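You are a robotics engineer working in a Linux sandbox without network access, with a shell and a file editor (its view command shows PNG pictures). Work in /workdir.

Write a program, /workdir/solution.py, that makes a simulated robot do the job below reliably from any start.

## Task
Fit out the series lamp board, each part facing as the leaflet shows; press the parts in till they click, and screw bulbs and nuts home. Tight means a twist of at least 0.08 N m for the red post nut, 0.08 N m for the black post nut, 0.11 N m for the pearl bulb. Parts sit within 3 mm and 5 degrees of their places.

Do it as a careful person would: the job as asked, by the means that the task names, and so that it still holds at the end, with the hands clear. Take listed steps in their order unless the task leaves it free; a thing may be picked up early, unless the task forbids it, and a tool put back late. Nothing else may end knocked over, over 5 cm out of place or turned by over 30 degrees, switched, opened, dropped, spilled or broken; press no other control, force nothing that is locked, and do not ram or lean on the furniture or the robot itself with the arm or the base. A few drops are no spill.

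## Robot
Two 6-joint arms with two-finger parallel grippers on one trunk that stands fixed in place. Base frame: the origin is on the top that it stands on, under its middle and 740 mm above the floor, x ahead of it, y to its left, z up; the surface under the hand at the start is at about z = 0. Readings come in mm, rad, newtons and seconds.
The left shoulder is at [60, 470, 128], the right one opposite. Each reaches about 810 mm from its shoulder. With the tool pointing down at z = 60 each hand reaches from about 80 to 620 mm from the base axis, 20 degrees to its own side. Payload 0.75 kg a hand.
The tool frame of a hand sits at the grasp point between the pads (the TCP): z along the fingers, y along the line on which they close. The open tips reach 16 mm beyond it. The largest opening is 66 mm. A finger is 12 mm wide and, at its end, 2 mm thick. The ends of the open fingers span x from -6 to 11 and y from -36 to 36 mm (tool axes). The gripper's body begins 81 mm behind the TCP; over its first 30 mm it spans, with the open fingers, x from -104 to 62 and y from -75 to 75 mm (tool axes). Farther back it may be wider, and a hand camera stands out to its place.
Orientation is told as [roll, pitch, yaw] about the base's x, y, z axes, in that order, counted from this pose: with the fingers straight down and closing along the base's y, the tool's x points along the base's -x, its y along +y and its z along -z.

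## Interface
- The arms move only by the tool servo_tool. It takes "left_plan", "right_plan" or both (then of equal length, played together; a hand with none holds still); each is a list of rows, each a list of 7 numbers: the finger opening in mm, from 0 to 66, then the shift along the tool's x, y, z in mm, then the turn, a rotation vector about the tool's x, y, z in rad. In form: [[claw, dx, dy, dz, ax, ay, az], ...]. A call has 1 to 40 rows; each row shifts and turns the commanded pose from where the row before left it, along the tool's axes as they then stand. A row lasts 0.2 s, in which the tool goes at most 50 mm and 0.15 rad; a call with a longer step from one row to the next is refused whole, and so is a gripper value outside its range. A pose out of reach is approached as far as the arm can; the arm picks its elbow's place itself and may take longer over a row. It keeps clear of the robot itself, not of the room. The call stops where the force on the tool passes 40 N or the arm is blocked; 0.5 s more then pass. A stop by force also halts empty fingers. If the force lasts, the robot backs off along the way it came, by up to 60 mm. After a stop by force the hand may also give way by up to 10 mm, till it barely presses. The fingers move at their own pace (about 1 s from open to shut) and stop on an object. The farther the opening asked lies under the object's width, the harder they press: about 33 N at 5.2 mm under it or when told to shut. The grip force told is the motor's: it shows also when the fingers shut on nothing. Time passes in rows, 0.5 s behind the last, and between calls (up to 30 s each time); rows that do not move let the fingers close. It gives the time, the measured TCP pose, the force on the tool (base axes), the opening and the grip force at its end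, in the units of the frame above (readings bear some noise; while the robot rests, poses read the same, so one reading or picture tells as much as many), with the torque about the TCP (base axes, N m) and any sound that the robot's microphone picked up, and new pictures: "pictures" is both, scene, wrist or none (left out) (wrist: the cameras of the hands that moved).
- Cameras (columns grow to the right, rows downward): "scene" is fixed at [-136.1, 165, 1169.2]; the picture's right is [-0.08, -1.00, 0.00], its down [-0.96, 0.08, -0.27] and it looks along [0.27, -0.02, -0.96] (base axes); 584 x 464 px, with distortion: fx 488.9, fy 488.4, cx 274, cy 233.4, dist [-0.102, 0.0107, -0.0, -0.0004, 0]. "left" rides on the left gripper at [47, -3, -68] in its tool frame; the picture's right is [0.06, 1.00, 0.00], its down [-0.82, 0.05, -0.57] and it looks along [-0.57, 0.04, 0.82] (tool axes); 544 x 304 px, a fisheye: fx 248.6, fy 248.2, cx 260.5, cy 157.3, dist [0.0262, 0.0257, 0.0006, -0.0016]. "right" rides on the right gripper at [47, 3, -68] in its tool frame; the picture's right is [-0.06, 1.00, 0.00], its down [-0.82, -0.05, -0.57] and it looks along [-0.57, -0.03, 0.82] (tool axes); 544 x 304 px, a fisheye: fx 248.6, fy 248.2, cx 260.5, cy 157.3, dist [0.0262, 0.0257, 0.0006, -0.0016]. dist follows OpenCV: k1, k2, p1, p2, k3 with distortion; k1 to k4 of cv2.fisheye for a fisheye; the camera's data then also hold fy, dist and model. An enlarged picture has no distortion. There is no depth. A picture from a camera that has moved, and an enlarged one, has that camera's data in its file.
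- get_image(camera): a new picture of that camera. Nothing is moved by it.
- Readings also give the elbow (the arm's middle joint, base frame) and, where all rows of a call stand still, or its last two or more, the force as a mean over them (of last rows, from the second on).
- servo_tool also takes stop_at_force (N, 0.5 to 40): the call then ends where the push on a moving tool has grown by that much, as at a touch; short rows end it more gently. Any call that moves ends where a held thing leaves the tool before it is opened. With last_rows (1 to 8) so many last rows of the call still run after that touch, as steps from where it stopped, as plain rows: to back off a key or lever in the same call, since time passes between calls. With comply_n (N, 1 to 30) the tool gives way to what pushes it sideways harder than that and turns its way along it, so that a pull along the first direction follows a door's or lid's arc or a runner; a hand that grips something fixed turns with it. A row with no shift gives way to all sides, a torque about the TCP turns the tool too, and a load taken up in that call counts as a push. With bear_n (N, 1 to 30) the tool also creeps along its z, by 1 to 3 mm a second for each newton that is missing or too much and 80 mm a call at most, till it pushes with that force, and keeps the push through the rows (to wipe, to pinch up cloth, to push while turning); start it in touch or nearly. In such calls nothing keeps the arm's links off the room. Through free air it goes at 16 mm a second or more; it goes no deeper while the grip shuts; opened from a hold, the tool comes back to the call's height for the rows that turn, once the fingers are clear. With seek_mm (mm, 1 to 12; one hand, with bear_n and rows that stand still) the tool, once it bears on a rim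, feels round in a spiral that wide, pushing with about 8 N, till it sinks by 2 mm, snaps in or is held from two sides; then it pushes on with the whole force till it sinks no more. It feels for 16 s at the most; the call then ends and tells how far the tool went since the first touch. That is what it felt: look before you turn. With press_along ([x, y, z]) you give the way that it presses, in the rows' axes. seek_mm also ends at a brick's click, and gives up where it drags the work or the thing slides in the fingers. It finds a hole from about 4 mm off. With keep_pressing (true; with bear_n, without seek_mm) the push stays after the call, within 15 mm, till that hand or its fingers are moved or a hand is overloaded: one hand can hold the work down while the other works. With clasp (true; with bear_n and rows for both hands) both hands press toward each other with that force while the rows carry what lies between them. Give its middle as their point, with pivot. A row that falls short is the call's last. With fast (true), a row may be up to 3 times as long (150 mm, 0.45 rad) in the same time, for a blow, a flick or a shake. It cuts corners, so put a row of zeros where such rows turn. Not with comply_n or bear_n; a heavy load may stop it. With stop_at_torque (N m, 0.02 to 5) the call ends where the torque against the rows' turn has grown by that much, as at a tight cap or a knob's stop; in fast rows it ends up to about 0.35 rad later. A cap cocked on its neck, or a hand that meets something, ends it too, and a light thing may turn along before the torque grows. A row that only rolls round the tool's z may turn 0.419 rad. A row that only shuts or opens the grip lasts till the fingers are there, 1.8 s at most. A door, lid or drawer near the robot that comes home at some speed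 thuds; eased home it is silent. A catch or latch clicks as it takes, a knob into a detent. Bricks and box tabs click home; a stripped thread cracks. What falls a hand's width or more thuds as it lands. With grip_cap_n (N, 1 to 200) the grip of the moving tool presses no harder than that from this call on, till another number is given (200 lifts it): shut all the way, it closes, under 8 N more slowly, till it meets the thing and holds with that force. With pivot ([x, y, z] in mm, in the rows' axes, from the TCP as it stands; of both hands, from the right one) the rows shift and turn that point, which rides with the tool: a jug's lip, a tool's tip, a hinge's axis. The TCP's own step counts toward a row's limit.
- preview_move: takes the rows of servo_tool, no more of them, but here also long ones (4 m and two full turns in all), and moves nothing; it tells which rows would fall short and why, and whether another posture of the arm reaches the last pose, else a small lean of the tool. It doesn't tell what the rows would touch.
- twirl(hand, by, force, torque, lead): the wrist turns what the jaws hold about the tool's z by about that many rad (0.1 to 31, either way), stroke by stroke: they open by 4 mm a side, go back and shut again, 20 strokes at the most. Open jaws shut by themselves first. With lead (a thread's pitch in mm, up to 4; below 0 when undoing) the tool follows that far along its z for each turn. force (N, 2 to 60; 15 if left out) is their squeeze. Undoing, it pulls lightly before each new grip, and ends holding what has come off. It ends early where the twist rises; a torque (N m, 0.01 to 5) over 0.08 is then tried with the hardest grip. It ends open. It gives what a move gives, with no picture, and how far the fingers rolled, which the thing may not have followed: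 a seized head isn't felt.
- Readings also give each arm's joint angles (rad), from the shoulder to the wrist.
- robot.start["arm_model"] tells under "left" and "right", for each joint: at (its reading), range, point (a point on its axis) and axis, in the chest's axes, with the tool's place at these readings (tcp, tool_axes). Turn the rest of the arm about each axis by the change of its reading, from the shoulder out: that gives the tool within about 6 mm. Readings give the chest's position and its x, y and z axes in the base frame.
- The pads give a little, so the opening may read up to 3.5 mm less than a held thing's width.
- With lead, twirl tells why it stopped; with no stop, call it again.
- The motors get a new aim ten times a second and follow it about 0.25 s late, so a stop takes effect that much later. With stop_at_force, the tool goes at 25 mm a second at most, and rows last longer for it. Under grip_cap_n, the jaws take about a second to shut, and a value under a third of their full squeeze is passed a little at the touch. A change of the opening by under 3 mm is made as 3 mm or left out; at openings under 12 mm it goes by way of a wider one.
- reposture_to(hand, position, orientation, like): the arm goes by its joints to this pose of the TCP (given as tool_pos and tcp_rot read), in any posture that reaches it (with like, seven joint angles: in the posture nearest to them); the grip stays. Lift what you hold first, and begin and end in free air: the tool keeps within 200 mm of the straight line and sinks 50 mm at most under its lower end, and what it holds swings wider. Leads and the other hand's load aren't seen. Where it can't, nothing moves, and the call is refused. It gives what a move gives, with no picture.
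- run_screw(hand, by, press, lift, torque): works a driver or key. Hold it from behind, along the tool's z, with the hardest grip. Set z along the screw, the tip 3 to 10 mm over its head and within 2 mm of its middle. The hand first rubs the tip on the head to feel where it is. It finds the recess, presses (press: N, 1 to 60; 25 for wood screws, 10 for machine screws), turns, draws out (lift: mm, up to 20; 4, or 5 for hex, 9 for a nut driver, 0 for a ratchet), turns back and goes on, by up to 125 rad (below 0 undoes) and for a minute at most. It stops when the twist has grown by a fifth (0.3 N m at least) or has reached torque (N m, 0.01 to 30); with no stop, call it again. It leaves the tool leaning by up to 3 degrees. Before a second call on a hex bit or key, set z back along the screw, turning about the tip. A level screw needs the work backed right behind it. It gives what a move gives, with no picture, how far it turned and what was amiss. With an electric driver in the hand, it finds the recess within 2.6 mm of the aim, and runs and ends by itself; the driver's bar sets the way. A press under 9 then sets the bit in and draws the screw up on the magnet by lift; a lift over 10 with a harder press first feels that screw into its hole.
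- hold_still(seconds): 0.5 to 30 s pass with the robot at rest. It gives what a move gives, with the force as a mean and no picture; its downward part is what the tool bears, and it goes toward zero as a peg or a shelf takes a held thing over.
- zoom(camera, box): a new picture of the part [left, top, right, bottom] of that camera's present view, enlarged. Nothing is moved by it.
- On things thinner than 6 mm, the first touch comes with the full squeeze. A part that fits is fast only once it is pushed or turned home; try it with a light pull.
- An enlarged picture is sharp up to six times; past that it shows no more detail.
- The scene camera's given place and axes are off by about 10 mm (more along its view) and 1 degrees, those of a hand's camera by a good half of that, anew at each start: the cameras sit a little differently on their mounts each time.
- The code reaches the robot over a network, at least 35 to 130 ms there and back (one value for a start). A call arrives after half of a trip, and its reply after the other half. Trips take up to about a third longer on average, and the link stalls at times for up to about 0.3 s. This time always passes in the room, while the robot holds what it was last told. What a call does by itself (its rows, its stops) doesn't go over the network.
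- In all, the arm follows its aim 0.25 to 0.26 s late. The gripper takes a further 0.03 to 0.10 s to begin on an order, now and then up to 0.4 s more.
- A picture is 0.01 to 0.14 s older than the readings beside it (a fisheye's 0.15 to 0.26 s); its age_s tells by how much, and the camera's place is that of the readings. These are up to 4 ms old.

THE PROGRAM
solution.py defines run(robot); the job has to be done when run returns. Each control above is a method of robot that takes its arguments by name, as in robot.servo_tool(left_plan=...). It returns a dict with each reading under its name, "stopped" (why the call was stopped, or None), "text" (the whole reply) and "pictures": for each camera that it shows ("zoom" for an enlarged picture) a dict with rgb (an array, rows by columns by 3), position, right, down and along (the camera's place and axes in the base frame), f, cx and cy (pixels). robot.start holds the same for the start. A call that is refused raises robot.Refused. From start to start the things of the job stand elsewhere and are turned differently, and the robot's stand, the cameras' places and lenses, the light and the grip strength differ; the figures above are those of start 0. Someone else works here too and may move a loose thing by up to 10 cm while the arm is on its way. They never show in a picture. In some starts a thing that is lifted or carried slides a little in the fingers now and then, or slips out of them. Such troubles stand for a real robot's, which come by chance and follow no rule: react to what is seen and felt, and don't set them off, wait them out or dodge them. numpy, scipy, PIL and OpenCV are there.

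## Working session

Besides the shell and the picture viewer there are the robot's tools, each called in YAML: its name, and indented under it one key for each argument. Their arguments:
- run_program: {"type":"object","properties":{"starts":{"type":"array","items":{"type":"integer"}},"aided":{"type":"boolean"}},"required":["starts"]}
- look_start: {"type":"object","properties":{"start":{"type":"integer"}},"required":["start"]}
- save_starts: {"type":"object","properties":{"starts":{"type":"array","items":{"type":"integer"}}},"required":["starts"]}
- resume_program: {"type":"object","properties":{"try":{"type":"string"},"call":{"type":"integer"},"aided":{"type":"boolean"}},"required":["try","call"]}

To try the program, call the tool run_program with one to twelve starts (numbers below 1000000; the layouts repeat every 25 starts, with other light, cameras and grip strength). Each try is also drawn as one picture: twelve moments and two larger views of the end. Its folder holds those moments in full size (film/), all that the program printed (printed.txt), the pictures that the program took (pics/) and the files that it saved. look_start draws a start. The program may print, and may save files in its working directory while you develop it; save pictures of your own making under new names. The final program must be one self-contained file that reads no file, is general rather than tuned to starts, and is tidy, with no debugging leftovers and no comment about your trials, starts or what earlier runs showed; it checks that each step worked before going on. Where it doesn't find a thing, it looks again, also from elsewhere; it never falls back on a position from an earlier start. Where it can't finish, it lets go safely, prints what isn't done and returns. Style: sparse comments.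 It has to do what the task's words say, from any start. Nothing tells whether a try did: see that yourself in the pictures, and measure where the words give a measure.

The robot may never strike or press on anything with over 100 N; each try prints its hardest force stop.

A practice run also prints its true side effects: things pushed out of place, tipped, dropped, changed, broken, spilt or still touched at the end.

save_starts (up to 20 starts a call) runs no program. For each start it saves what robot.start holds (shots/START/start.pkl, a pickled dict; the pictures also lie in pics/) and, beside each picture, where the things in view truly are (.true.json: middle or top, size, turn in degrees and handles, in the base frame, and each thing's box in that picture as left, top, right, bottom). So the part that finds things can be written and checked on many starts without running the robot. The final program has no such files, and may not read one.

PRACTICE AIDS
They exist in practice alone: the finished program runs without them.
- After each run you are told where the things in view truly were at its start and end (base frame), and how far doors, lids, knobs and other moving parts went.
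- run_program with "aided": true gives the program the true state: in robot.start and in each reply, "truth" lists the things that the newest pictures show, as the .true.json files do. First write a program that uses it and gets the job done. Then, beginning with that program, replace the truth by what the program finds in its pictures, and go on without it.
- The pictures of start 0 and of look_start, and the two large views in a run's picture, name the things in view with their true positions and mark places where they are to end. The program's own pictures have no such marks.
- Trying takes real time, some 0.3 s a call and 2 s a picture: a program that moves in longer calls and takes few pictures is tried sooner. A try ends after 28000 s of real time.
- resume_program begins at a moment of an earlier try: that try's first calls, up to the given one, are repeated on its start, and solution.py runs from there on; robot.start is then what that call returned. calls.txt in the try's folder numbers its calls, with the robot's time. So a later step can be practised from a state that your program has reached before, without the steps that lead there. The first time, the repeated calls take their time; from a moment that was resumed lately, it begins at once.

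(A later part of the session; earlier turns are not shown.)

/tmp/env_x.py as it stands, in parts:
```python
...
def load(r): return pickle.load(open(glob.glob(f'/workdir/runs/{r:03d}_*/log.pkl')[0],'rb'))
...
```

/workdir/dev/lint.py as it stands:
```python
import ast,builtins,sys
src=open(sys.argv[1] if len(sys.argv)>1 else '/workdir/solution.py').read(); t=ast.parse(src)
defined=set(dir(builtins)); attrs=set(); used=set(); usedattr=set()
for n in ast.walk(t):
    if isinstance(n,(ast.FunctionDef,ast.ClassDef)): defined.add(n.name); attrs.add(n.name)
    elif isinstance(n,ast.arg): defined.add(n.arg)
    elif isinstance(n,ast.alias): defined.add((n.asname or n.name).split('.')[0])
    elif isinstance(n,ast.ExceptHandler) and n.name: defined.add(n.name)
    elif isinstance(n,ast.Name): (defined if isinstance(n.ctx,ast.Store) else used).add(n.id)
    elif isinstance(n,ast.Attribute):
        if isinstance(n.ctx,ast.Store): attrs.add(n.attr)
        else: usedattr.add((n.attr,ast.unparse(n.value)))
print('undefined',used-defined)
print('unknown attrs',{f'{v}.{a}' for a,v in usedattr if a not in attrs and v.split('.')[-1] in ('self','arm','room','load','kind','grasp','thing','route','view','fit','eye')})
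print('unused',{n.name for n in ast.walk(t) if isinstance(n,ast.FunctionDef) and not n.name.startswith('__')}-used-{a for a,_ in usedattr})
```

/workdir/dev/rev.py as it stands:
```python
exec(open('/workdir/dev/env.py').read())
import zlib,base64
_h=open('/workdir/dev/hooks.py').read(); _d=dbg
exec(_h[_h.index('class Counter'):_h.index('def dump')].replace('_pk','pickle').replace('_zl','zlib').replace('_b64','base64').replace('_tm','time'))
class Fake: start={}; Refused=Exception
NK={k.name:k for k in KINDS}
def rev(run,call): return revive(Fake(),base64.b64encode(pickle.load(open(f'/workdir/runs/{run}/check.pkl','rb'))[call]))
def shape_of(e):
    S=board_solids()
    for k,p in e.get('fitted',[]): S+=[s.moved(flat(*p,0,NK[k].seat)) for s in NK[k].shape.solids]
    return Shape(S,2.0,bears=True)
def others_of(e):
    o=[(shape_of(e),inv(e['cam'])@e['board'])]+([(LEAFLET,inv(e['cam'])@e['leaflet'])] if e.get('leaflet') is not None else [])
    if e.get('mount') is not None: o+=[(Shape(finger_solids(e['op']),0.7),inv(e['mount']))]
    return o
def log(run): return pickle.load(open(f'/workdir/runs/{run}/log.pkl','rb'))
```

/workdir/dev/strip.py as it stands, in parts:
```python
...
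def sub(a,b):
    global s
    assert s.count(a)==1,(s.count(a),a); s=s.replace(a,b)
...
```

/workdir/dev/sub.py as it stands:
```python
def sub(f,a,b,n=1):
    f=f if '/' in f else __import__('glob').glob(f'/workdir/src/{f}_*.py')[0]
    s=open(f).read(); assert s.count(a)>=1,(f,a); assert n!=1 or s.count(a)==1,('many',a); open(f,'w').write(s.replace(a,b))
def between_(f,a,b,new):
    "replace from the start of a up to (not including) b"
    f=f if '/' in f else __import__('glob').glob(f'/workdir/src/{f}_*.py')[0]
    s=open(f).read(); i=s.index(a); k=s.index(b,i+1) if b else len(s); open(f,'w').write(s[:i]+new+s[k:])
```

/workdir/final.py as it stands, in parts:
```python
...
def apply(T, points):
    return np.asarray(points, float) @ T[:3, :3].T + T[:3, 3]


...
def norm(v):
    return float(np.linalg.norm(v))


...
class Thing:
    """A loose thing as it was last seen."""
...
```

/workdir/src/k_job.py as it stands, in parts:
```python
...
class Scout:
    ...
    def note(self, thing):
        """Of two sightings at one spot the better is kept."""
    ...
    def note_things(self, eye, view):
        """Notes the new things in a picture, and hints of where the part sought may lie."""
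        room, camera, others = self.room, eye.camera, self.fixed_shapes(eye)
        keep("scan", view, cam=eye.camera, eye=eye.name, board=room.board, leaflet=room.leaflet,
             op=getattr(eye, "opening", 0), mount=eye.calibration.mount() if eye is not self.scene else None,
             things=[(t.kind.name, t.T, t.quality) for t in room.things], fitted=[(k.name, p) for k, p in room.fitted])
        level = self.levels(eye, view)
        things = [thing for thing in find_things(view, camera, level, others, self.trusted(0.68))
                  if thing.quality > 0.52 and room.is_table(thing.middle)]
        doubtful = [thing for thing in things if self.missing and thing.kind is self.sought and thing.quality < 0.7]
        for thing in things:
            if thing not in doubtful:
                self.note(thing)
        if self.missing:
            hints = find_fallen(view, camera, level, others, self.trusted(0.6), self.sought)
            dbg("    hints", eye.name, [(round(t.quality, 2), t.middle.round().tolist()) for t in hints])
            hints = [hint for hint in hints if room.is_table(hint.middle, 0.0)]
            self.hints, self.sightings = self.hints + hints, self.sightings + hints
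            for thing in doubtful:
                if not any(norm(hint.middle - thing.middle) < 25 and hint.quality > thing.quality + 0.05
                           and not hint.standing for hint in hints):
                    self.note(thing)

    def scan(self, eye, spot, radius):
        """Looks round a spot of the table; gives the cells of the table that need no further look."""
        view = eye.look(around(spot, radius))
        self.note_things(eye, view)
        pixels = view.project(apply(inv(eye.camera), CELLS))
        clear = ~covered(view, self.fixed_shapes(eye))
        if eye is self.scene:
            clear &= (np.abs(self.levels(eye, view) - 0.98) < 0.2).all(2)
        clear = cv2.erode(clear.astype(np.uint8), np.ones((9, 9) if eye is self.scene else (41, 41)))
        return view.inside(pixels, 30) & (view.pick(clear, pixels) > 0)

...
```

resume_program:
  try: "041_start7"
  call: 672

```text
start 7: the program ran to its end; ended at 2234 s after 216 calls; force stops 0; side effects: none; picture: runs/044_start7/film.png
truly, at the start (base frame, mm): series lamp board middle [322.0, -70.0, 38.0], turned -88.0 degrees; switch module middle [159.0, 18.0, 14.0], turned -52.0 degrees; switch module middle [82.0, 311.0, 14.0], turned -108.0 degrees; switch module middle [530.0, 218.0, 14.0], turned 168.0 degrees; pilot lamp module middle [48.0, 115.0, 13.0], turned -77.0 degrees; three-pin module middle [407.0, 179.0, 12.0], turned 67.0 degrees; cover plate middle [251.0, 295.0, 5.0], turned -177.0 degrees; round voltmeter middle [310.0, -341.0, 13.0], turned -99.0 degrees; square ammeter middle [499.0, -454.0, 13.0], turned 76.0 degrees; fuse carrier middle [472.0, 54.0, 15.0], turned 96.0 degrees; fuse carrier middle [152.0, -85.0,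 15.0], turned 75.0 degrees; pointer knob middle [335.0, -481.0, 9.0], turned 159.0 degrees; red post nut middle [259.0, -507.0, 9.0], turned -138.0 degrees; black post nut middle [166.0, -261.0, 9.0], turned 117.0 degrees; pearl bulb middle [484.0, -251.0, 38.0], turned 176.0 degrees; pearl bulb middle [188.0, -549.0, 38.0], turned -162.0 degrees
truly, at the end (base frame, mm): series lamp board middle [322.0, -70.0, 38.0], turned -88.0 degrees; switch module middle [255.0, 63.0, 51.0], turned -88.0 degrees; switch module middle [257.0, 7.0, 51.0], turned -88.0 degrees; switch module middle [256.0, 35.0, 51.0], turned -88.0 degrees; pilot lamp module middle [259.0, -21.0, 50.0], turned -88.0 degrees; three-pin module middle [260.0, -60.0, 49.0], turned -88.0 degrees; cover plate middle [258.0, -4.0, 53.0], turned -88.0 degrees; round voltmeter middle [388.0, -135.0, 49.0], turned -88.0 degrees; square ammeter middle [391.0, -205.0, 49.0], turned -88.0 degrees; fuse carrier middle [324.0, -10.0, 66.0], turned -87.0 degrees; fuse carrier middle [321.0, 65.0, 66.0], turned 92.0 degrees; pointer knob middle [327.0, -90.0, 57.0], turned -87.0 degrees; red post nut middle [259.0, -507.0, 9.0], turned -138.0 degrees; black post nut middle [166.0, -261.0, 9.0], turned 117.0 degrees; pearl bulb middle [484.0, -251.0, 38.0], turned 176.0 degrees; pearl bulb middle [188.0, -549.0, 38.0], turned -162.0 degrees
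setbacks 0
real 2114 in calls 464
```

```bash
cd /workdir && for r in 042_start9 043_start14 044_start7; do echo "## $r"; grep -v "lower\|settled\|lacking\|\[\]\|  at \|bear " runs/$r/dbg.txt | cut -c1-135 | head -42; done
```

```text
## 042_start9
== survey call 838 clock 0
== cover plate (-68, -62) call 838 clock 0
  route left fit [267.51  21.22] 7.08 lean 0 w 58 d 3 at [140.07  98.99] 63.99 end tilt 0.00 0.00
    part 0 0.72 0.72 [ 1.28 -0.04 -0.58 -0.12  0.67  0.03]
  SETBACK it lies upside down 
  route left rescue [143.76 102.17] 332.79 lean -0.70 w 58 d 3 at [140.66 100.13] 64.03 end tilt 74.48 1.14
    near 1 0.72 [-3.22  0.29 -0.31 -0.2   0.26 -0.18]
    grip 57.10 58 33.00
    held 2 0.98 0.98 [ 0.24  0.27 -1.36  0.09 -0.11  0.43]
    down [143.77 101.29  88.11] -0.26 73.61
        look 3
        look 4
    seen cover plate 0.72 [160.99 165.1    0.  ] 22.11 tilt 0.00
  route left fit [267.51  21.22] 10.70 lean 0 w 58 d 3 at [160.99 165.1 ] 22.11 end tilt 0.00 0.00
    part 7 0.52 0.72 [-0.29 -1.32 -0.83 -0.23 -0.8  -0.04]
  SETBACK it lies upside down 
      preview every row is in reach
  route left rescue [142.17 163.76] 288.96 lean -0.70 w 58 d 3 at [161.23 163.77] 22.07 end tilt 74.48 1.14
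    near 8 0.68 [ 0.3   1.38 -0.75 -0.53  0.07  0.31]
    grip 57.10 58 32.30
    held 9 0.86 0.86 [ 0.13 -0.2  -1.3  -0.43 -0.07  0.13]
    down [141.99 164.    81.76] -6.75 73.92
        look 10
        look 11
    seen cover plate 0.81 [157.68 191.42   0.  ] -118.40 tilt 0.00
  route left fit [267.51  21.22] 22.22 lean 0 w 58 d 3 at [157.68 191.42] -118.40 end tilt 0.00 0.00
    part 14 0.69 0.73 [ 1.58  0.17  0.27  0.04  0.33 -0.13]
    near 16 0.56 [ 0.84 -0.16 -0.38 -0.04 -0.08 -0.13]
    grip 56.80 58 32.70
    held 17 0.57 0.57 [-1.25  0.41  0.77 -0.08 -0.23  0.06]
    board 18 0.74 816 [ 0.96 -0.15  0.04 -0.03  0.03 -0.01]
    offered [-0.71 -0.47 66.5  -0.09  0.33  0.  ]
      HEARD snap 1350.00
== end call 929 clock 1360.10
## 043_start14
== survey call 565 clock 0
    seen fuse carrier 0.54 [267.27 279.33   0.  ] 119.36 tilt 0.00
== fuse carrier (-60, 4) call 568 clock 0
  route left fit [344.05  78.17] 3.64 lean 0 w 36 d 4.00 at [267.27 279.33] 119.36 end tilt 0.00 0.00
    part 3 0.32 0.46 [ -1.05  -5.78 -15.4   -3.86   0.56  -0.04]
    hints left [(0.68, [264.0, 277.0, 9.0])]
    hints left [(0.8, [264.0, 276.0, 9.0])]
    seen fuse carrier 1.00 [252.04 268.79  10.97] 119.49 tilt 98.71
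  SETBACK it isn't where it was 
  route left rescue [258.44 280.  ] 118.75 lean 0.70 w 36 d 4.00 at [252.04 268.79] 119.49 end tilt 6.24 0.91
    near 6 0.79 [ 0.74 -0.1  -0.99 -0.15 -0.04  0.32]
    grip 44.80 36 32.90
    held 7 0.66 0.66 [-1.    0.17 -0.53  0.11 -0.31  0.1 ]
    down [260.68 279.25   0.52] -0.10 5.31
        look 8
        look 9
    seen fuse carrier 0.80 [261.16 278.81   0.  ] 91.10 tilt 0.00
  route left fit [344.05  78.17] 8.18 lean 0 w 36 d 4.00 at [261.16 278.81] 91.10 end tilt 0.00 0.00
    part 11 0.81 0.81 [ 0.03  1.36 -0.01 -0.58 -0.34 -0.12]
    near 13 0.73 [-0.38  0.15  0.66 -0.3   0.05  0.12]
    grip 34.80 36 33.60
    held 14 0.74 0.74 [ 1.2   0.07  0.5   0.09  0.84 -0.55]
    board 15 0.68 781 [ 0.02 -0.02  0.2  -0.21 -0.06  0.11]
    offered [-0.3  -0.94 62.3   0.2   0.18 -0.1 ]
      HEARD snap 1216.80
== end call 624 clock 1226.20
## 044_start7
== survey call 672 clock 0
== fuse carrier (-60, 4) call 785 clock 2000.20
    hints scene [(0.82, [162.0, -20.0, 14.0])]
    hints scene [(0.82, [162.0, -20.0, 14.0])]
    hints right [(0.58, [160.0, -20.0, 14.0])]
    hints right [(0.49, [161.0, -20.0, 14.0])]
    seen fuse carrier 1.00 [160.45 -20.46  28.7 ] 37.45 tilt 180.00
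      preview every row is in reach
  route right rescue [140.     5.69] 503.25 lean 0.50 w 14 d 4.00 at [160.45 -20.46] 37.45 end tilt 85.94 1.14
    near 57 0.84 [ 1.3   0.36 -0.3   0.12  0.13  0.89]
    grip 16.70 14 33.20
    held 58 0.47 0.53 [-2.61  0.56  2.07 -2.39  3.59 -0.41]
    down [141.18   9.85  24.44] 1.56 88.67
        look 59
        look 60
    hints left [(0.46, [142.0, 31.0, 21.0])]
    hints left [(0.36, [141.0, 31.0, 21.0])]
    hints left [(0.59, [140.0, 31.0, 21.0])]
    hints left [(0.37, [140.0, 32.0, 21.0])]
    seen fuse carrier 1.00 [140.48  18.    26.45] 91.63 tilt 110.77
  route left rescue [138.45  42.69] 161.80 lean -0.90 w 14 d 4.00 at [140.48  18.  ] 91.63 end tilt 12.49 0.82
    near 67 0.66 [ 1.36 -0.15 -3.1  -0.88  0.23  0.64]
    grip 12.90 14 33.10
    held 68 0.54 0.54 [-0.55  0.37  0.65  0.3   0.55  0.51]
    down [137.65  40.72   3.45] -0.06 11.81
        look 69
        look 70
    seen fuse carrier 0.73 [138.23  42.2    0.  ] 119.71 tilt 0.00
      preview every row is in reach
  route right fit [338.43  -7.32] 3.12 lean 0 w 36 d 4.00 at [138.23  42.2 ] 119.71 end tilt 0.00 0.00
    part 72 0.85 0.85 [ 0.14 -1.01  0.2  -0.07 -0.34  0.01]
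    near 74 0.87 [ 0.05  0.09  0.32 -0.   -0.16 -0.01]
    grip 34.70 36 33.30
    held 75 0.80 0.84 [ 0.28  0.23 -0.12  0.47  0.45  0.09]
    board 76 0.75 785 [ 0.24 -0.05  0.33  0.12  0.03  0.08]
    offered [ 0.07 -0.67 64.46  0.12  0.22  0.23]
      HEARD snap 2223.30
== end call 888 clock 2233.90
```

```bash
cd /workdir && cat > dev/t70.py <<'E'
exec(open('/workdir/dev/t60.py').read().split("if __name__")[0])
R=pickle.load(open('/tmp/new.pkl','rb')); cnt=0
for (run,name,ns),res,P in R:
    k=NK[name]
    if P is None or not Thing(k,P).standing: continue
    m=apply(P,k.middle)
    for n,eye,cam,hs in res:
        for T,q in hs:
            h=Thing(k,T,q)
            if norm(h.middle-m)<25:
                cnt+=1
                if not h.standing: print(run,name,n,'q %.2f tilt %.0f'%(q,np.degrees(np.arccos(np.clip(T[2,2],-1,1)))))
print(cnt)
E
python3 dev/t70.py
```

```text
040_start1 pilot lamp module 111 q 0.63 tilt 180
040_start12 cover plate 62 q 0.50 tilt 11
040_start12 cover plate 63 q 0.51 tilt 11
040_start12 cover plate 64 q 0.51 tilt 11
041_start0 voltmeter 118 q 0.30 tilt 180
041_start10 switch module 23 q 0.41 tilt 61
041_start10 pilot lamp module 56 q 0.66 tilt 180
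041_start10 voltmeter 85 q 0.52 tilt 28
041_start14 pilot lamp module 54 q 0.60 tilt 180
041_start14 fuse carrier 113 q 0.80 tilt 99
041_start14 fuse carrier 114 q 0.80 tilt 99
041_start6 switch module 37 q 0.56 tilt 72
041_start9 pilot lamp module 63 q 0.61 tilt 136
91
```

```bash
cd /workdir && python3 - <<'E'
import sys; sys.path.insert(0,'dev')
from sub import *
between_('k','''            for thing in doubtful:''','''    def scan(self''','''            fallen = [hint.middle for hint in hints if hint.quality > 0.7 and not hint.standing]
            for thing in doubtful:
                if all(norm(spot - thing.middle) > 25 for spot in fallen):
                    self.note(thing)

''')
sub('k','thing.kind is self.sought and thing.quality < 0.7]','thing.kind is self.sought and thing.quality < 0.66]')
E
sed -n '/def note_things/,/def scan(/p' src/k_job.py; python3 dev/strip.py && python3 dev/lint.py final.py; grep -n "dbg\|keep(\|print(" final.py; sed -n 1,30p final.py
```

```text
    def note_things(self, eye, view):
        """Notes the new things in a picture, and hints of where the part sought may lie."""
        room, camera, others = self.room, eye.camera, self.fixed_shapes(eye)
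        keep("scan", view, cam=eye.camera, eye=eye.name, board=room.board, leaflet=room.leaflet,
             op=getattr(eye, "opening", 0), mount=eye.calibration.mount() if eye is not self.scene else None,
             things=[(t.kind.name, t.T, t.quality) for t in room.things], fitted=[(k.name, p) for k, p in room.fitted])
        level = self.levels(eye, view)
        things = [thing for thing in find_things(view, camera, level, others, self.trusted(0.68))
                  if thing.quality > 0.52 and room.is_table(thing.middle)]
        doubtful = [thing for thing in things if self.missing and thing.kind is self.sought and thing.quality < 0.66]
        for thing in things:
            if thing not in doubtful:
                self.note(thing)
        if self.missing:
            hints = find_fallen(view, camera, level, others, self.trusted(0.6), self.sought)
            dbg("    hints", eye.name, [(round(t.quality, 2), t.middle.round().tolist()) for t in hints])
            hints = [hint for hint in hints if room.is_table(hint.middle, 0.0)]
            self.hints, self.sightings = self.hints + hints, self.sightings + hints
            fallen = [hint.middle for hint in hints if hint.quality > 0.7 and not hint.standing]
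            for thing in doubtful:
                if all(norm(spot - thing.middle) > 25 for spot in fallen):
                    self.note(thing)

    def scan(self, eye, spot, radius):
2499 lines; long: []
undefined set()
unknown attrs {'self.PRIOR'}
unused {'run'}
2492:            print("Nothing is done: the board is nowhere to be seen.")
2495:            print(f"Not done: the {kind.name} at {place} on the board: {why}.")
"""Fits out the series lamp board, guided by edge models of its parts in the camera pictures."""
import re
from contextlib import suppress
from functools import lru_cache
from itertools import product

import cv2
import numpy as np
from scipy import ndimage
from scipy.spatial import ConvexHull
from scipy.spatial.transform import Rotation

# Lengths are in mm, angles in rad, poses are 4 x 4 matrices.

UP = np.array([0.0, 0.0, 1.0])
DOWN_AXES = np.diag([-1.0, 1.0, -1.0])


def pose(p=(0, 0, 0), rot=None):
    T = np.eye(4)
    T[:3, 3] = p
    if rot is not None:
        T[:3, :3] = rot
    return T


def turn(w):
    return cv2.Rodrigues(np.asarray(w, float))[0]
```

```bash
cd /workdir && cp final.py solution.py && cp final.py final_v1.py && python3 -m py_compile solution.py && md5sum solution.py
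```

```text
834bfa5036f4295ecd1a994354dad35d  solution.py
```

run_program:
  starts: [20,21,22,23,24,61,62,63,64,65,68,79]

```text
start 20: the program ran to its end; ended at 1272 s after 681 calls; force stops 0; side effects: none; picture: runs/045_start20/film.png
truly, at the start (base frame, mm): series lamp board middle [319.0, -41.0, 38.0], turned -95.0 degrees; switch module middle [287.0, 234.0, 14.0], turned 126.0 degrees; switch module middle [83.0, 219.0, 14.0], turned 12.0 degrees; switch module middle [298.0, 349.0, 14.0], turned -50.0 degrees; pilot lamp module middle [229.0, 319.0, 13.0], turned -104.0 degrees; three-pin module middle [212.0, 204.0, 12.0], turned -33.0 degrees; cover plate middle [477.0, 379.0, 5.0], turned -53.0 degrees; round voltmeter middle [101.0, -92.0, 13.0], turned -47.0 degrees; square ammeter middle [504.0, -347.0, 13.0], turned 100.0 degrees; fuse carrier middle [458.0, 215.0, 15.0], turned -69.0 degrees; fuse carrier middle [354.0, 418.0, 15.0], turned -89.0 degrees; pointer knob middle [218.0, -307.0, 9.0], turned 148.0 degrees; red post nut middle [465.0, -270.0, 9.0], turned 70.0 degrees; black post nut middle [586.0, -333.0, 9.0], turned -47.0 degrees; pearl bulb middle [296.0, -585.0, 38.0], turned -103.0 degrees; pearl bulb middle [115.0, -258.0, 38.0], turned 172.0 degrees
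truly, at the end (base frame, mm): series lamp board middle [319.0, -41.0, 38.0], turned -95.0 degrees; switch module middle [265.0, 44.0, 51.0], turned -96.0 degrees; switch module middle [268.0, 72.0, 51.0], turned -95.0 degrees; switch module middle [270.0, 100.0, 51.0], turned -95.0 degrees; pilot lamp module middle [262.0, 16.0, 50.0], turned -95.0 degrees; three-pin module middle [259.0, -23.0, 49.0], turned -95.0 degrees; cover plate middle [264.0, 33.0, 53.0], turned -96.0 degrees; round voltmeter middle [375.0, -114.0, 49.0], turned -95.0 degrees; square ammeter middle [369.0, -184.0, 49.0], turned -96.0 degrees; fuse carrier middle [329.0, 18.0, 66.0], turned -95.0 degrees; fuse carrier middle [336.0, 93.0, 66.0], turned -96.0 degrees; pointer knob middle [321.0, -61.0, 57.0], turned -95.0 degrees; red post nut middle [315.0, -126.0, 62.0], turned 112.0 degrees; black post nut middle [310.0, -180.0, 62.0], turned -11.0 degrees; pearl bulb middle [389.0, 23.0, 94.0], turned -145.0 degrees; pearl bulb middle [382.0, -47.0, 94.0], turned -20.0 degrees

start 21: the program ran to its end; ended at 1282 s after 725 calls; force stops 0; side effects: none; picture: runs/045_start21/film.png
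truly, at the start (base frame, mm): series lamp board middle [325.0, 90.0, 38.0], turned -90.0 degrees; switch module middle [286.0, 353.0, 14.0], turned -24.0 degrees; switch module middle [242.0, 465.0, 14.0], turned 156.0 degrees; switch module middle [409.0, 327.0, 14.0], turned 72.0 degrees; pilot lamp module middle [191.0, 379.0, 13.0], turned 99.0 degrees; three-pin module middle [177.0, 545.0, 12.0], turned -80.0 degrees; cover plate middle [432.0, 508.0, 5.0], turned 42.0 degrees; round voltmeter middle [278.0, -225.0, 13.0], turned 111.0 degrees; square ammeter middle [165.0, -59.0, 13.0], turned -1.0 degrees; fuse carrier middle [345.0, 364.0, 15.0], turned -106.0 degrees; fuse carrier middle [150.0, 76.0, 15.0], turned 104.0 degrees; pointer knob middle [576.0, -132.0, 9.0], turned -127.0 degrees; red post nut middle [487.0, 26.0, 9.0], turned 83.0 degrees; black post nut middle [514.0, -176.0, 9.0], turned -139.0 degrees; pearl bulb middle [508.0, -282.0, 38.0], turned -143.0 degrees; pearl bulb middle [283.0, -143.0, 38.0], turned -177.0 degrees
truly, at the end (base frame, mm): series lamp board middle [325.0, 92.0, 38.0], turned -90.0 degrees; switch module middle [263.0, 227.0, 51.0], turned -90.0 degrees; switch module middle [263.0, 171.0, 51.0], turned -90.0 degrees; switch module middle [264.0, 199.0, 51.0], turned -90.0 degrees; pilot lamp module middle [264.0, 143.0, 50.0], turned 90.0 degrees; three-pin module middle [263.0, 104.0, 49.0], turned -90.0 degrees; cover plate middle [263.0, 160.0, 53.0], turned -90.0 degrees; round voltmeter middle [388.0, 23.0, 49.0], turned -91.0 degrees; square ammeter middle [388.0, -47.0, 49.0], turned -90.0 degrees; fuse carrier middle [330.0, 226.0, 66.0], turned -90.0 degrees; fuse carrier middle [329.0, 151.0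, 66.0], turned 90.0 degrees; pointer knob middle [329.0, 72.0, 57.0], turned -92.0 degrees; red post nut middle [329.0, 7.0, 62.0], turned 46.0 degrees; black post nut middle [329.0, -48.0, 62.0], turned -106.0 degrees; pearl bulb middle [388.0, 91.0, 94.0], turned 127.0 degrees; pearl bulb middle [389.0, 231.0, 94.0], turned 54.0 degrees

start 22: the program ran to its end; ended at 1176 s after 684 calls; force stops 1, the hardest at 48 N; side effects: none; picture: runs/045_start22/film.png
truly, at the start (base frame, mm): series lamp board middle [309.0, 47.0, 38.0], turned -91.0 degrees; switch module middle [47.0, 110.0, 14.0], turned -51.0 degrees; switch module middle [142.0, 267.0, 14.0], turned -148.0 degrees; switch module middle [332.0, 386.0, 14.0], turned -3.0 degrees; pilot lamp module middle [286.0, 513.0, 13.0], turned -117.0 degrees; three-pin module middle [470.0, 230.0, 12.0], turned -129.0 degrees; cover plate middle [466.0, 365.0, 5.0], turned 177.0 degrees; round voltmeter middle [153.0, -197.0, 13.0], turned -179.0 degrees; square ammeter middle [249.0, -373.0, 13.0], turned -42.0 degrees; fuse carrier middle [113.0, 59.0, 15.0], turned 178.0 degrees; fuse carrier middle [393.0, 499.0, 15.0], turned -41.0 degrees; pointer knob middle [484.0, -196.0, 9.0], turned 102.0 degrees; red post nut middle [459.0, -122.0, 9.0], turned 34.0 degrees; black post nut middle [100.0, -192.0, 9.0], turned 153.0 degrees; pearl bulb middle [589.0, -270.0, 38.0], turned 113.0 degrees; pearl bulb middle [467.0, -42.0, 38.0], turned 158.0 degrees
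truly, at the end (base frame, mm): series lamp board middle [309.0, 48.0, 38.0], turned -91.0 degrees; switch module middle [249.0, 128.0, 51.0], turned -91.0 degrees; switch module middle [249.0, 156.0, 51.0], turned -91.0 degrees; switch module middle [249.0, 184.0, 51.0], turned -91.0 degrees; pilot lamp module middle [248.0, 101.0, 50.0], turned 89.0 degrees; three-pin module middle [247.0, 61.0, 49.0], turned -91.0 degrees; cover plate middle [248.0, 117.0, 53.0], turned -91.0 degrees; round voltmeter middle [371.0, -21.0, 49.0], turned -91.0 degrees; square ammeter middle [369.0, -91.0, 49.0], turned -92.0 degrees; fuse carrier middle [314.0, 108.0, 66.0], turned -91.0 degrees; fuse carrier middle [316.0, 183.0, 66.0], turned -91.0 degrees; pointer knob middle [313.0, 28.0, 57.0], turned -92.0 degrees; red post nut middle [311.0, -37.0, 62.0], turned 68.0 degrees; black post nut middle [310.0, -92.0, 62.0], turned 111.0 degrees; pearl bulb middle [373.0, 117.0, 94.0], turned 14.0 degrees; pearl bulb middle [372.0, 47.0, 94.0], turned 22.0 degrees

start 23: the program ran to its end; ended at 1776 s after 841 calls; force stops 0; side effects: none; picture: runs/045_start23/film.png
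truly, at the start (base frame, mm): series lamp board middle [336.0, -56.0, 38.0], turned -88.0 degrees; switch module middle [492.0, 298.0, 14.0], turned 111.0 degrees; switch module middle [138.0, 226.0, 14.0], turned -22.0 degrees; switch module middle [22.0, 279.0, 14.0], turned -11.0 degrees; pilot lamp module middle [252.0, 371.0, 13.0], turned 94.0 degrees; three-pin module middle [259.0, 231.0, 12.0], turned -70.0 degrees; cover plate middle [483.0, 215.0, 5.0], turned -1.0 degrees; round voltmeter middle [25.0, -234.0, 13.0], turned -38.0 degrees; square ammeter middle [241.0, -406.0, 13.0], turned 147.0 degrees; fuse carrier middle [179.0, 71.0, 15.0], turned -120.0 degrees; fuse carrier middle [478.0, 18.0, 15.0], turned -50.0 degrees; pointer knob middle [165.0, -223.0, 9.0], turned -37.0 degrees; red post nut middle [321.0, -321.0, 9.0], turned 105.0 degrees; black post nut middle [469.0, -334.0, 9.0], turned 3.0 degrees; pearl bulb middle [60.0, -320.0, 18.0], turned 142.0 degrees; pearl bulb middle [139.0, -162.0, 38.0], turned 5.0 degrees
truly, at the end (base frame, mm): series lamp board middle [338.0, -55.0, 38.0], turned -88.0 degrees; switch module middle [273.0, 22.0, 51.0], turned -88.0 degrees; switch module middle [271.0, 78.0, 51.0], turned -88.0 degrees; switch module middle [272.0, 50.0, 51.0], turned -88.0 degrees; pilot lamp module middle [275.0, -6.0, 50.0], turned 92.0 degrees; three-pin module middle [276.0, -45.0, 49.0], turned -88.0 degrees; cover plate middle [274.0, 11.0, 53.0], turned -88.0 degrees; round voltmeter middle [404.0, -120.0, 49.0], turned -88.0 degrees; square ammeter middle [407.0, -190.0, 49.0], turned -88.0 degrees; fuse carrier middle [337.0, 80.0, 66.0], turned -88.0 degrees; fuse carrier middle [340.0, 6.0, 66.0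], turned -88.0 degrees; pointer knob middle [343.0, -74.0, 57.0], turned -87.0 degrees; red post nut middle [346.0, -139.0, 62.0], turned 37.0 degrees; black post nut middle [348.0, -194.0, 62.0], turned 29.0 degrees; pearl bulb middle [401.0, -52.0, 94.0], turned 156.0 degrees; pearl bulb middle [399.0, 18.0, 94.0], turned -155.0 degrees

start 24: the program ran to its end; ended at 1214 s after 686 calls; force stops 0; side effects: none; picture: runs/045_start24/film.png
truly, at the start (base frame, mm): series lamp board middle [334.0, -30.0, 38.0], turned -91.0 degrees; switch module middle [49.0, 92.0, 14.0], turned -77.0 degrees; switch module middle [145.0, -27.0, 14.0], turned 179.0 degrees; switch module middle [238.0, 260.0, 14.0], turned 2.0 degrees; pilot lamp module middle [69.0, 200.0, 13.0], turned 0.0 degrees; three-pin module middle [357.0, 360.0, 12.0], turned 41.0 degrees; cover plate middle [556.0, 241.0, 5.0], turned -117.0 degrees; round voltmeter middle [271.0, -599.0, 13.0], turned 143.0 degrees; square ammeter middle [186.0, -548.0, 13.0], turned 168.0 degrees; fuse carrier middle [410.0, 248.0, 15.0], turned 103.0 degrees; fuse carrier middle [175.0, 130.0, 15.0], turned 121.0 degrees; pointer knob middle [96.0, -94.0, 9.0], turned 35.0 degrees; red post nut middle [477.0, -431.0, 9.0], turned 174.0 degrees; black post nut middle [477.0, -124.0, 9.0], turned 17.0 degrees; pearl bulb middle [469.0, -260.0, 38.0], turned -128.0 degrees; pearl bulb middle [209.0, -305.0, 38.0], turned 49.0 degrees
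truly, at the end (base frame, mm): series lamp board middle [333.0, -31.0, 38.0], turned -92.0 degrees; switch module middle [274.0, 50.0, 51.0], turned -92.0 degrees; switch module middle [274.0, 78.0, 51.0], turned -92.0 degrees; switch module middle [275.0, 106.0, 51.0], turned -92.0 degrees; pilot lamp module middle [273.0, 22.0, 50.0], turned 88.0 degrees; three-pin module middle [271.0, -17.0, 49.0], turned -92.0 degrees; cover plate middle [273.0, 39.0, 53.0], turned -92.0 degrees; round voltmeter middle [393.0, -101.0, 49.0], turned -92.0 degrees; square ammeter middle [391.0, -171.0, 49.0], turned -92.0 degrees; fuse carrier middle [341.0, 104.0, 66.0], turned 88.0 degrees; fuse carrier middle [339.0, 29.0, 66.0], turned 88.0 degrees; pointer knob middle [336.0, -51.0, 57.0], turned -93.0 degrees; red post nut middle [334.0, -116.0, 62.0], turned -143.0 degrees; black post nut middle [332.0, -171.0, 62.0], turned -90.0 degrees; pearl bulb middle [398.0, 37.0, 94.0], turned 133.0 degrees; pearl bulb middle [396.0, -33.0, 94.0], turned -140.0 degrees

start 61: the program ran to its end; ended at 1227 s after 681 calls; force stops 0; side effects: none; picture: runs/045_start61/film.png
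truly, at the start (base frame, mm): series lamp board middle [325.0, 40.0, 38.0], turned -90.0 degrees; switch module middle [72.0, 176.0, 14.0], turned -94.0 degrees; switch module middle [242.0, 504.0, 14.0], turned -26.0 degrees; switch module middle [230.0, 336.0, 14.0], turned 3.0 degrees; pilot lamp module middle [346.0, 505.0, 13.0], turned 92.0 degrees; three-pin module middle [298.0, 378.0, 12.0], turned -160.0 degrees; cover plate middle [448.0, 410.0, 5.0], turned 8.0 degrees; round voltmeter middle [262.0, -220.0, 13.0], turned 48.0 degrees; square ammeter middle [120.0, 38.0, 13.0], turned 96.0 degrees; fuse carrier middle [465.0, 171.0, 15.0], turned -45.0 degrees; fuse carrier middle [107.0, 104.0, 15.0], turned 76.0 degrees; pointer knob middle [304.0, -367.0, 9.0], turned -119.0 degrees; red post nut middle [334.0, -170.0, 9.0], turned 72.0 degrees; black post nut middle [257.0, -392.0, 9.0], turned 52.0 degrees; pearl bulb middle [600.0, -245.0, 38.0], turned 28.0 degrees; pearl bulb middle [246.0, -337.0, 38.0], turned -6.0 degrees
truly, at the end (base frame, mm): series lamp board middle [325.0, 43.0, 38.0], turned -90.0 degrees; switch module middle [263.0, 179.0, 51.0], turned -90.0 degrees; switch module middle [263.0, 151.0, 51.0], turned -90.0 degrees; switch module middle [263.0, 123.0, 51.0], turned -90.0 degrees; pilot lamp module middle [263.0, 95.0, 50.0], turned 90.0 degrees; three-pin module middle [263.0, 56.0, 49.0], turned -90.0 degrees; cover plate middle [263.0, 112.0, 53.0], turned -90.0 degrees; round voltmeter middle [388.0, -25.0, 49.0], turned -91.0 degrees; square ammeter middle [387.0, -95.0, 49.0], turned -90.0 degrees; fuse carrier middle [329.0, 104.0, 66.0], turned -90.0 degrees; fuse carrier middle [329.0, 178.0, 66.0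], turned 90.0 degrees; pointer knob middle [329.0, 23.0, 57.0], turned -89.0 degrees; red post nut middle [329.0, -42.0, 62.0], turned 43.0 degrees; black post nut middle [328.0, -97.0, 62.0], turned 4.0 degrees; pearl bulb middle [388.0, 183.0, 94.0], turned -73.0 degrees; pearl bulb middle [388.0, 43.0, 94.0], turned -99.0 degrees

start 62: the program ran to its end; ended at 1419 s after 732 calls; force stops 0; side effects: none; picture: runs/045_start62/film.png
truly, at the start (base frame, mm): series lamp board middle [330.0, 42.0, 38.0], turned -92.0 degrees; switch module middle [245.0, 385.0, 14.0], turned 173.0 degrees; switch module middle [50.0, 225.0, 14.0], turned -169.0 degrees; switch module middle [130.0, 150.0, 14.0], turned 70.0 degrees; pilot lamp module middle [264.0, 515.0, 13.0], turned -148.0 degrees; three-pin module middle [263.0, 298.0, 12.0], turned 52.0 degrees; cover plate middle [524.0, 371.0, 5.0], turned 30.0 degrees; round voltmeter middle [134.0, 43.0, 13.0], turned -131.0 degrees; square ammeter middle [290.0, -389.0, 13.0], turned 101.0 degrees; fuse carrier middle [360.0, 305.0, 15.0], turned 34.0 degrees; fuse carrier middle [133.0, 217.0, 15.0], turned -3.0 degrees; pointer knob middle [176.0, -368.0, 9.0], turned -112.0 degrees; red post nut middle [106.0, -59.0, 9.0], turned -22.0 degrees; black post nut middle [497.0, 32.0, 9.0], turned 125.0 degrees; pearl bulb middle [322.0, -185.0, 38.0], turned 161.0 degrees; pearl bulb middle [487.0, -227.0, 38.0], turned 28.0 degrees
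truly, at the end (base frame, mm): series lamp board middle [330.0, 42.0, 38.0], turned -92.0 degrees; switch module middle [272.0, 151.0, 51.0], turned -92.0 degrees; switch module middle [273.0, 179.0, 51.0], turned -92.0 degrees; switch module middle [271.0, 123.0, 51.0], turned -92.0 degrees; pilot lamp module middle [270.0, 95.0, 50.0], turned 88.0 degrees; three-pin module middle [268.0, 56.0, 49.0], turned -92.0 degrees; cover plate middle [270.0, 112.0, 53.0], turned -92.0 degrees; round voltmeter middle [391.0, -29.0, 49.0], turned -92.0 degrees; square ammeter middle [388.0, -99.0, 49.0], turned -92.0 degrees; fuse carrier middle [336.0, 101.0, 66.0], turned 88.0 degrees; fuse carrier middle [339.0, 176.0, 66.0], turned 88.0 degrees; pointer knob middle [333.0, 21.0, 57.0], turned -93.0 degrees; red post nut middle [331.0, -44.0, 62.0], turned -138.0 degrees; black post nut middle [329.0, -99.0, 62.0], turned 43.0 degrees; pearl bulb middle [395.0, 109.0, 94.0], turned 62.0 degrees; pearl bulb middle [398.0, 179.0, 94.0], turned -45.0 degrees

start 63: the program ran to its end; ended at 1119 s after 653 calls; force stops 0; side effects: none; picture: runs/045_start63/film.png
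truly, at the start (base frame, mm): series lamp board middle [325.0, -60.0, 38.0], turned -90.0 degrees; switch module middle [143.0, -2.0, 14.0], turned -118.0 degrees; switch module middle [126.0, 143.0, 14.0], turned -175.0 degrees; switch module middle [285.0, 177.0, 14.0], turned 161.0 degrees; pilot lamp module middle [286.0, 403.0, 13.0], turned -97.0 degrees; three-pin module middle [474.0, -60.0, 12.0], turned 49.0 degrees; cover plate middle [480.0, 269.0, 5.0], turned -32.0 degrees; round voltmeter middle [310.0, -370.0, 13.0], turned 144.0 degrees; square ammeter middle [87.0, -148.0, 13.0], turned 147.0 degrees; fuse carrier middle [298.0, 469.0, 15.0], turned 64.0 degrees; fuse carrier middle [299.0, 317.0, 15.0], turned -21.0 degrees; pointer knob middle [528.0, -349.0, 9.0], turned -20.0 degrees; red post nut middle [117.0, -341.0, 9.0], turned 148.0 degrees; black post nut middle [173.0, -51.0, 9.0], turned 145.0 degrees; pearl bulb middle [192.0, -514.0, 38.0], turned 18.0 degrees; pearl bulb middle [347.0, -548.0, 38.0], turned -80.0 degrees
truly, at the end (base frame, mm): series lamp board middle [324.0, -61.0, 38.0], turned -91.0 degrees; switch module middle [263.0, 75.0, 51.0], turned -91.0 degrees; switch module middle [263.0, 47.0, 51.0], turned -91.0 degrees; switch module middle [263.0, 19.0, 51.0], turned -91.0 degrees; pilot lamp module middle [263.0, -9.0, 50.0], turned -91.0 degrees; three-pin module middle [262.0, -48.0, 49.0], turned -91.0 degrees; cover plate middle [263.0, 8.0, 53.0], turned -91.0 degrees; round voltmeter middle [386.0, -130.0, 49.0], turned -91.0 degrees; square ammeter middle [385.0, -200.0, 49.0], turned -91.0 degrees; fuse carrier middle [330.0, 74.0, 66.0], turned 89.0 degrees; fuse carrier middle [329.0, -1.0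, 66.0], turned -91.0 degrees; pointer knob middle [327.0, -81.0, 57.0], turned -91.0 degrees; red post nut middle [326.0, -146.0, 62.0], turned 112.0 degrees; black post nut middle [326.0, -201.0, 62.0], turned 156.0 degrees; pearl bulb middle [389.0, 78.0, 94.0], turned -20.0 degrees; pearl bulb middle [387.0, -62.0, 94.0], turned 165.0 degrees

start 64: the program ran to its end; ended at 1198 s after 683 calls; force stops 0; side effects: none; picture: runs/045_start64/film.png
truly, at the start (base frame, mm): series lamp board middle [344.0, 24.0, 38.0], turned -90.0 degrees; switch module middle [242.0, 314.0, 14.0], turned -121.0 degrees; switch module middle [207.0, 9.0, 14.0], turned 5.0 degrees; switch module middle [482.0, 306.0, 14.0], turned 7.0 degrees; pilot lamp module middle [322.0, 253.0, 13.0], turned 149.0 degrees; three-pin module middle [381.0, 492.0, 12.0], turned -36.0 degrees; cover plate middle [406.0, 340.0, 5.0], turned -85.0 degrees; round voltmeter middle [220.0, -270.0, 13.0], turned -137.0 degrees; square ammeter middle [264.0, -485.0, 13.0], turned 134.0 degrees; fuse carrier middle [210.0, 252.0, 15.0], turned -58.0 degrees; fuse carrier middle [260.0, 416.0, 15.0], turned 79.0 degrees; pointer knob middle [602.0, -250.0, 9.0], turned 56.0 degrees; red post nut middle [239.0, -203.0, 9.0], turned -38.0 degrees; black post nut middle [487.0, -167.0, 9.0], turned 2.0 degrees; pearl bulb middle [152.0, -140.0, 38.0], turned -12.0 degrees; pearl bulb middle [505.0, -364.0, 38.0], turned 90.0 degrees
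truly, at the end (base frame, mm): series lamp board middle [344.0, 24.0, 38.0], turned -90.0 degrees; switch module middle [283.0, 131.0, 51.0], turned -90.0 degrees; switch module middle [283.0, 103.0, 51.0], turned -90.0 degrees; switch module middle [283.0, 159.0, 51.0], turned -90.0 degrees; pilot lamp module middle [283.0, 75.0, 50.0], turned 90.0 degrees; three-pin module middle [282.0, 36.0, 49.0], turned -91.0 degrees; cover plate middle [283.0, 92.0, 53.0], turned -90.0 degrees; round voltmeter middle [407.0, -45.0, 49.0], turned -90.0 degrees; square ammeter middle [406.0, -115.0, 49.0], turned -90.0 degrees; fuse carrier middle [349.0, 84.0, 66.0], turned -90.0 degrees; fuse carrier middle [349.0, 159.0, 66.0], turned 90.0 degrees; pointer knob middle [348.0, 4.0, 57.0], turned -90.0 degrees; red post nut middle [348.0, -61.0, 62.0], turned -48.0 degrees; black post nut middle [347.0, -116.0, 62.0], turned 81.0 degrees; pearl bulb middle [408.0, 93.0, 94.0], turned -136.0 degrees; pearl bulb middle [407.0, 23.0, 94.0], turned -11.0 degrees

start 65: the program ran to its end; ended at 1062 s after 610 calls; force stops 0; side effects: none; picture: runs/045_start65/film.png
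truly, at the start (base frame, mm): series lamp board middle [316.0, -75.0, 38.0], turned -89.0 degrees; switch module middle [4.0, 209.0, 14.0], turned 33.0 degrees; switch module middle [126.0, 306.0, 14.0], turned 90.0 degrees; switch module middle [347.0, 170.0, 14.0], turned 105.0 degrees; pilot lamp module middle [404.0, 341.0, 13.0], turned -168.0 degrees; three-pin module middle [104.0, 172.0, 12.0], turned 80.0 degrees; cover plate middle [461.0, 256.0, 5.0], turned 8.0 degrees; round voltmeter middle [269.0, -367.0, 13.0], turned 89.0 degrees; square ammeter middle [172.0, -334.0, 13.0], turned 109.0 degrees; fuse carrier middle [482.0, 32.0, 15.0], turned 43.0 degrees; fuse carrier middle [252.0, 172.0, 15.0], turned 140.0 degrees; pointer knob middle [252.0, -489.0, 9.0], turned -123.0 degrees; red post nut middle [155.0, -20.0, 9.0], turned -54.0 degrees; black post nut middle [113.0, -151.0, 9.0], turned -155.0 degrees; pearl bulb middle [466.0, -65.0, 38.0], turned -135.0 degrees; pearl bulb middle [513.0, -467.0, 38.0], turned -142.0 degrees
truly, at the end (base frame, mm): series lamp board middle [316.0, -75.0, 38.0], turned -89.0 degrees; switch module middle [253.0, 31.0, 51.0], turned -89.0 degrees; switch module middle [254.0, 3.0, 51.0], turned -90.0 degrees; switch module middle [253.0, 59.0, 51.0], turned -90.0 degrees; pilot lamp module middle [254.0, -25.0, 50.0], turned 91.0 degrees; three-pin module middle [254.0, -64.0, 49.0], turned -89.0 degrees; cover plate middle [254.0, -8.0, 53.0], turned -89.0 degrees; round voltmeter middle [380.0, -143.0, 49.0], turned -90.0 degrees; square ammeter middle [380.0, -213.0, 49.0], turned -90.0 degrees; fuse carrier middle [320.0, -15.0, 66.0], turned 91.0 degrees; fuse carrier middle [319.0, 60.0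, 66.0], turned 91.0 degrees; pointer knob middle [320.0, -95.0, 57.0], turned -90.0 degrees; red post nut middle [321.0, -160.0, 62.0], turned -76.0 degrees; black post nut middle [321.0, -215.0, 62.0], turned 159.0 degrees; pearl bulb middle [379.0, -75.0, 94.0], turned 89.0 degrees; pearl bulb middle [378.0, 65.0, 94.0], turned 150.0 degrees

start 68: the program ran to its end; ended at 1898 s after 824 calls; force stops 0; side effects: none; picture: runs/045_start68/film.png
truly, at the start (base frame, mm): series lamp board middle [328.0, -65.0, 38.0], turned -89.0 degrees; switch module middle [426.0, 175.0, 14.0], turned -8.0 degrees; switch module middle [150.0, 124.0, 14.0], turned 177.0 degrees; switch module middle [59.0, 158.0, 14.0], turned 177.0 degrees; pilot lamp module middle [43.0, 254.0, 13.0], turned 22.0 degrees; three-pin module middle [263.0, 378.0, 12.0], turned -69.0 degrees; cover plate middle [497.0, 320.0, 5.0], turned 161.0 degrees; round voltmeter middle [125.0, -90.0, 13.0], turned -17.0 degrees; square ammeter middle [88.0, -173.0, 13.0], turned 54.0 degrees; fuse carrier middle [241.0, 238.0, 15.0], turned 18.0 degrees; fuse carrier middle [115.0, 36.0, 15.0], turned 79.0 degrees; pointer knob middle [266.0, -414.0, 9.0], turned 116.0 degrees; red post nut middle [90.0, -288.0, 9.0], turned -127.0 degrees; black post nut middle [465.0, -96.0, 9.0], turned -96.0 degrees; pearl bulb middle [319.0, -338.0, 38.0], turned 157.0 degrees; pearl bulb middle [214.0, -293.0, 38.0], turned 179.0 degrees
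truly, at the end (base frame, mm): series lamp board middle [326.0, -68.0, 38.0], turned -90.0 degrees; switch module middle [264.0, 39.0, 51.0], turned -90.0 degrees; switch module middle [264.0, 11.0, 51.0], turned -90.0 degrees; switch module middle [264.0, 67.0, 51.0], turned -90.0 degrees; pilot lamp module middle [264.0, -17.0, 50.0], turned 90.0 degrees; three-pin module middle [264.0, -56.0, 49.0], turned -90.0 degrees; cover plate middle [264.0, 0.0, 53.0], turned -90.0 degrees; round voltmeter middle [390.0, -135.0, 49.0], turned -89.0 degrees; square ammeter middle [390.0, -205.0, 49.0], turned -90.0 degrees; fuse carrier middle [330.0, 67.0, 66.0], turned 90.0 degrees; fuse carrier middle [330.0, -7.0, 66.0], turned 90.0 degrees; pointer knob middle [331.0, -88.0, 57.0], turned -90.0 degrees; red post nut middle [331.0, -153.0, 62.0], turned -140.0 degrees; black post nut middle [331.0, -208.0, 62.0], turned 137.0 degrees; pearl bulb middle [388.0, 73.0, 94.0], turned 56.0 degrees; pearl bulb middle [389.0, -67.0, 94.0], turned 9.0 degrees

start 79: the program ran to its end; ended at 1188 s after 674 calls; force stops 0; side effects: none; picture: runs/045_start79/film.png
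truly, at the start (base frame, mm): series lamp board middle [325.0, -60.0, 38.0], turned -90.0 degrees; switch module middle [474.0, 112.0, 14.0], turned 169.0 degrees; switch module middle [168.0, -4.0, 14.0], turned 164.0 degrees; switch module middle [137.0, 126.0, 14.0], turned -115.0 degrees; pilot lamp module middle [189.0, 279.0, 13.0], turned -131.0 degrees; three-pin module middle [24.0, 301.0, 12.0], turned -105.0 degrees; cover plate middle [453.0, 244.0, 5.0], turned 156.0 degrees; round voltmeter middle [379.0, -581.0, 13.0], turned -46.0 degrees; square ammeter middle [485.0, -144.0, 13.0], turned -83.0 degrees; fuse carrier middle [77.0, 95.0, 15.0], turned 104.0 degrees; fuse carrier middle [115.0, 230.0, 15.0], turned 73.0 degrees; pointer knob middle [227.0, -313.0, 9.0], turned 166.0 degrees; red post nut middle [220.0, -528.0, 9.0], turned -61.0 degrees; black post nut middle [282.0, -288.0, 9.0], turned -163.0 degrees; pearl bulb middle [261.0, -399.0, 38.0], turned 53.0 degrees; pearl bulb middle [527.0, -419.0, 38.0], turned -34.0 degrees
truly, at the end (base frame, mm): series lamp board middle [324.0, -60.0, 38.0], turned -91.0 degrees; switch module middle [264.0, 19.0, 51.0], turned -91.0 degrees; switch module middle [264.0, 47.0, 51.0], turned -91.0 degrees; switch module middle [264.0, 75.0, 51.0], turned -91.0 degrees; pilot lamp module middle [263.0, -9.0, 50.0], turned -91.0 degrees; three-pin module middle [263.0, -48.0, 49.0], turned -90.0 degrees; cover plate middle [263.0, 8.0, 53.0], turned -91.0 degrees; round voltmeter middle [387.0, -129.0, 49.0], turned -90.0 degrees; square ammeter middle [386.0, -199.0, 49.0], turned -91.0 degrees; fuse carrier middle [330.0, 74.0, 66.0], turned -91.0 degrees; fuse carrier middle [329.0,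 -1.0, 66.0], turned 89.0 degrees; pointer knob middle [328.0, -80.0, 57.0], turned -90.0 degrees; red post nut middle [328.0, -145.0, 62.0], turned -157.0 degrees; black post nut middle [327.0, -200.0, 62.0], turned 180.0 degrees; pearl bulb middle [388.0, 9.0, 94.0], turned -10.0 degrees; pearl bulb middle [387.0, -61.0, 94.0], turned -167.0 degrees
```

```bash
cd /workdir; cat dev/ends.py; python3 dev/ends.py 045; wc -c runs/045_start*/printed.txt | tail -13; head -5 runs/045_start22/calls.txt | cut -c1-250; for d in runs/045_start*; do echo "$d $(grep -ci 'thud' $d/calls.txt) $(grep -ci 'crack' $d/calls.txt) $(grep -ci 'left the tool' $d/calls.txt) $(grep -ci 'passed its limit' $d/calls.txt)"; done
```

```text
import sys,glob,cv2,numpy as np
fs=[sorted(glob.glob(d+'/film/11_*.png'))[0] for d in sorted(glob.glob(f'runs/{sys.argv[1]}_start*'))]
ims=[]
for f in fs:
    im=cv2.imread(f); cv2.putText(im,f.split('/')[1],(5,20),0,0.7,(0,255,255),2); ims.append(im)
while len(ims)%3: ims.append(ims[0]*0)
cv2.imwrite('pics/m.png',np.vstack([np.hstack(ims[i:i+3]) for i in range(0,len(ims),3)]))
0 runs/045_start20/printed.txt
0 runs/045_start21/printed.txt
0 runs/045_start22/printed.txt
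0 runs/045_start23/printed.txt
0 runs/045_start24/printed.txt
0 runs/045_start61/printed.txt
0 runs/045_start62/printed.txt
0 runs/045_start63/printed.txt
0 runs/045_start64/printed.txt
0 runs/045_start65/printed.txt
0 runs/045_start68/printed.txt
0 runs/045_start79/printed.txt
0 total
1 1.1 s reposture_to
2 5.9 s servo_tool
3 6.7 s reposture_to
4 15.3 s servo_tool
5 15.3 s get_image
runs/045_start20 0 0 0 0
runs/045_start21 0 0 0 0
runs/045_start22 0 0 0 0
runs/045_start23 0 0 0 0
runs/045_start24 0 0 0 0
runs/045_start61 0 0 0 0
runs/045_start62 0 0 0 0
runs/045_start63 0 0 0 0
runs/045_start64 0 0 0 0
runs/045_start65 0 0 0 0
runs/045_start68 0 0 0 0
runs/045_start79 0 0 0 0
```

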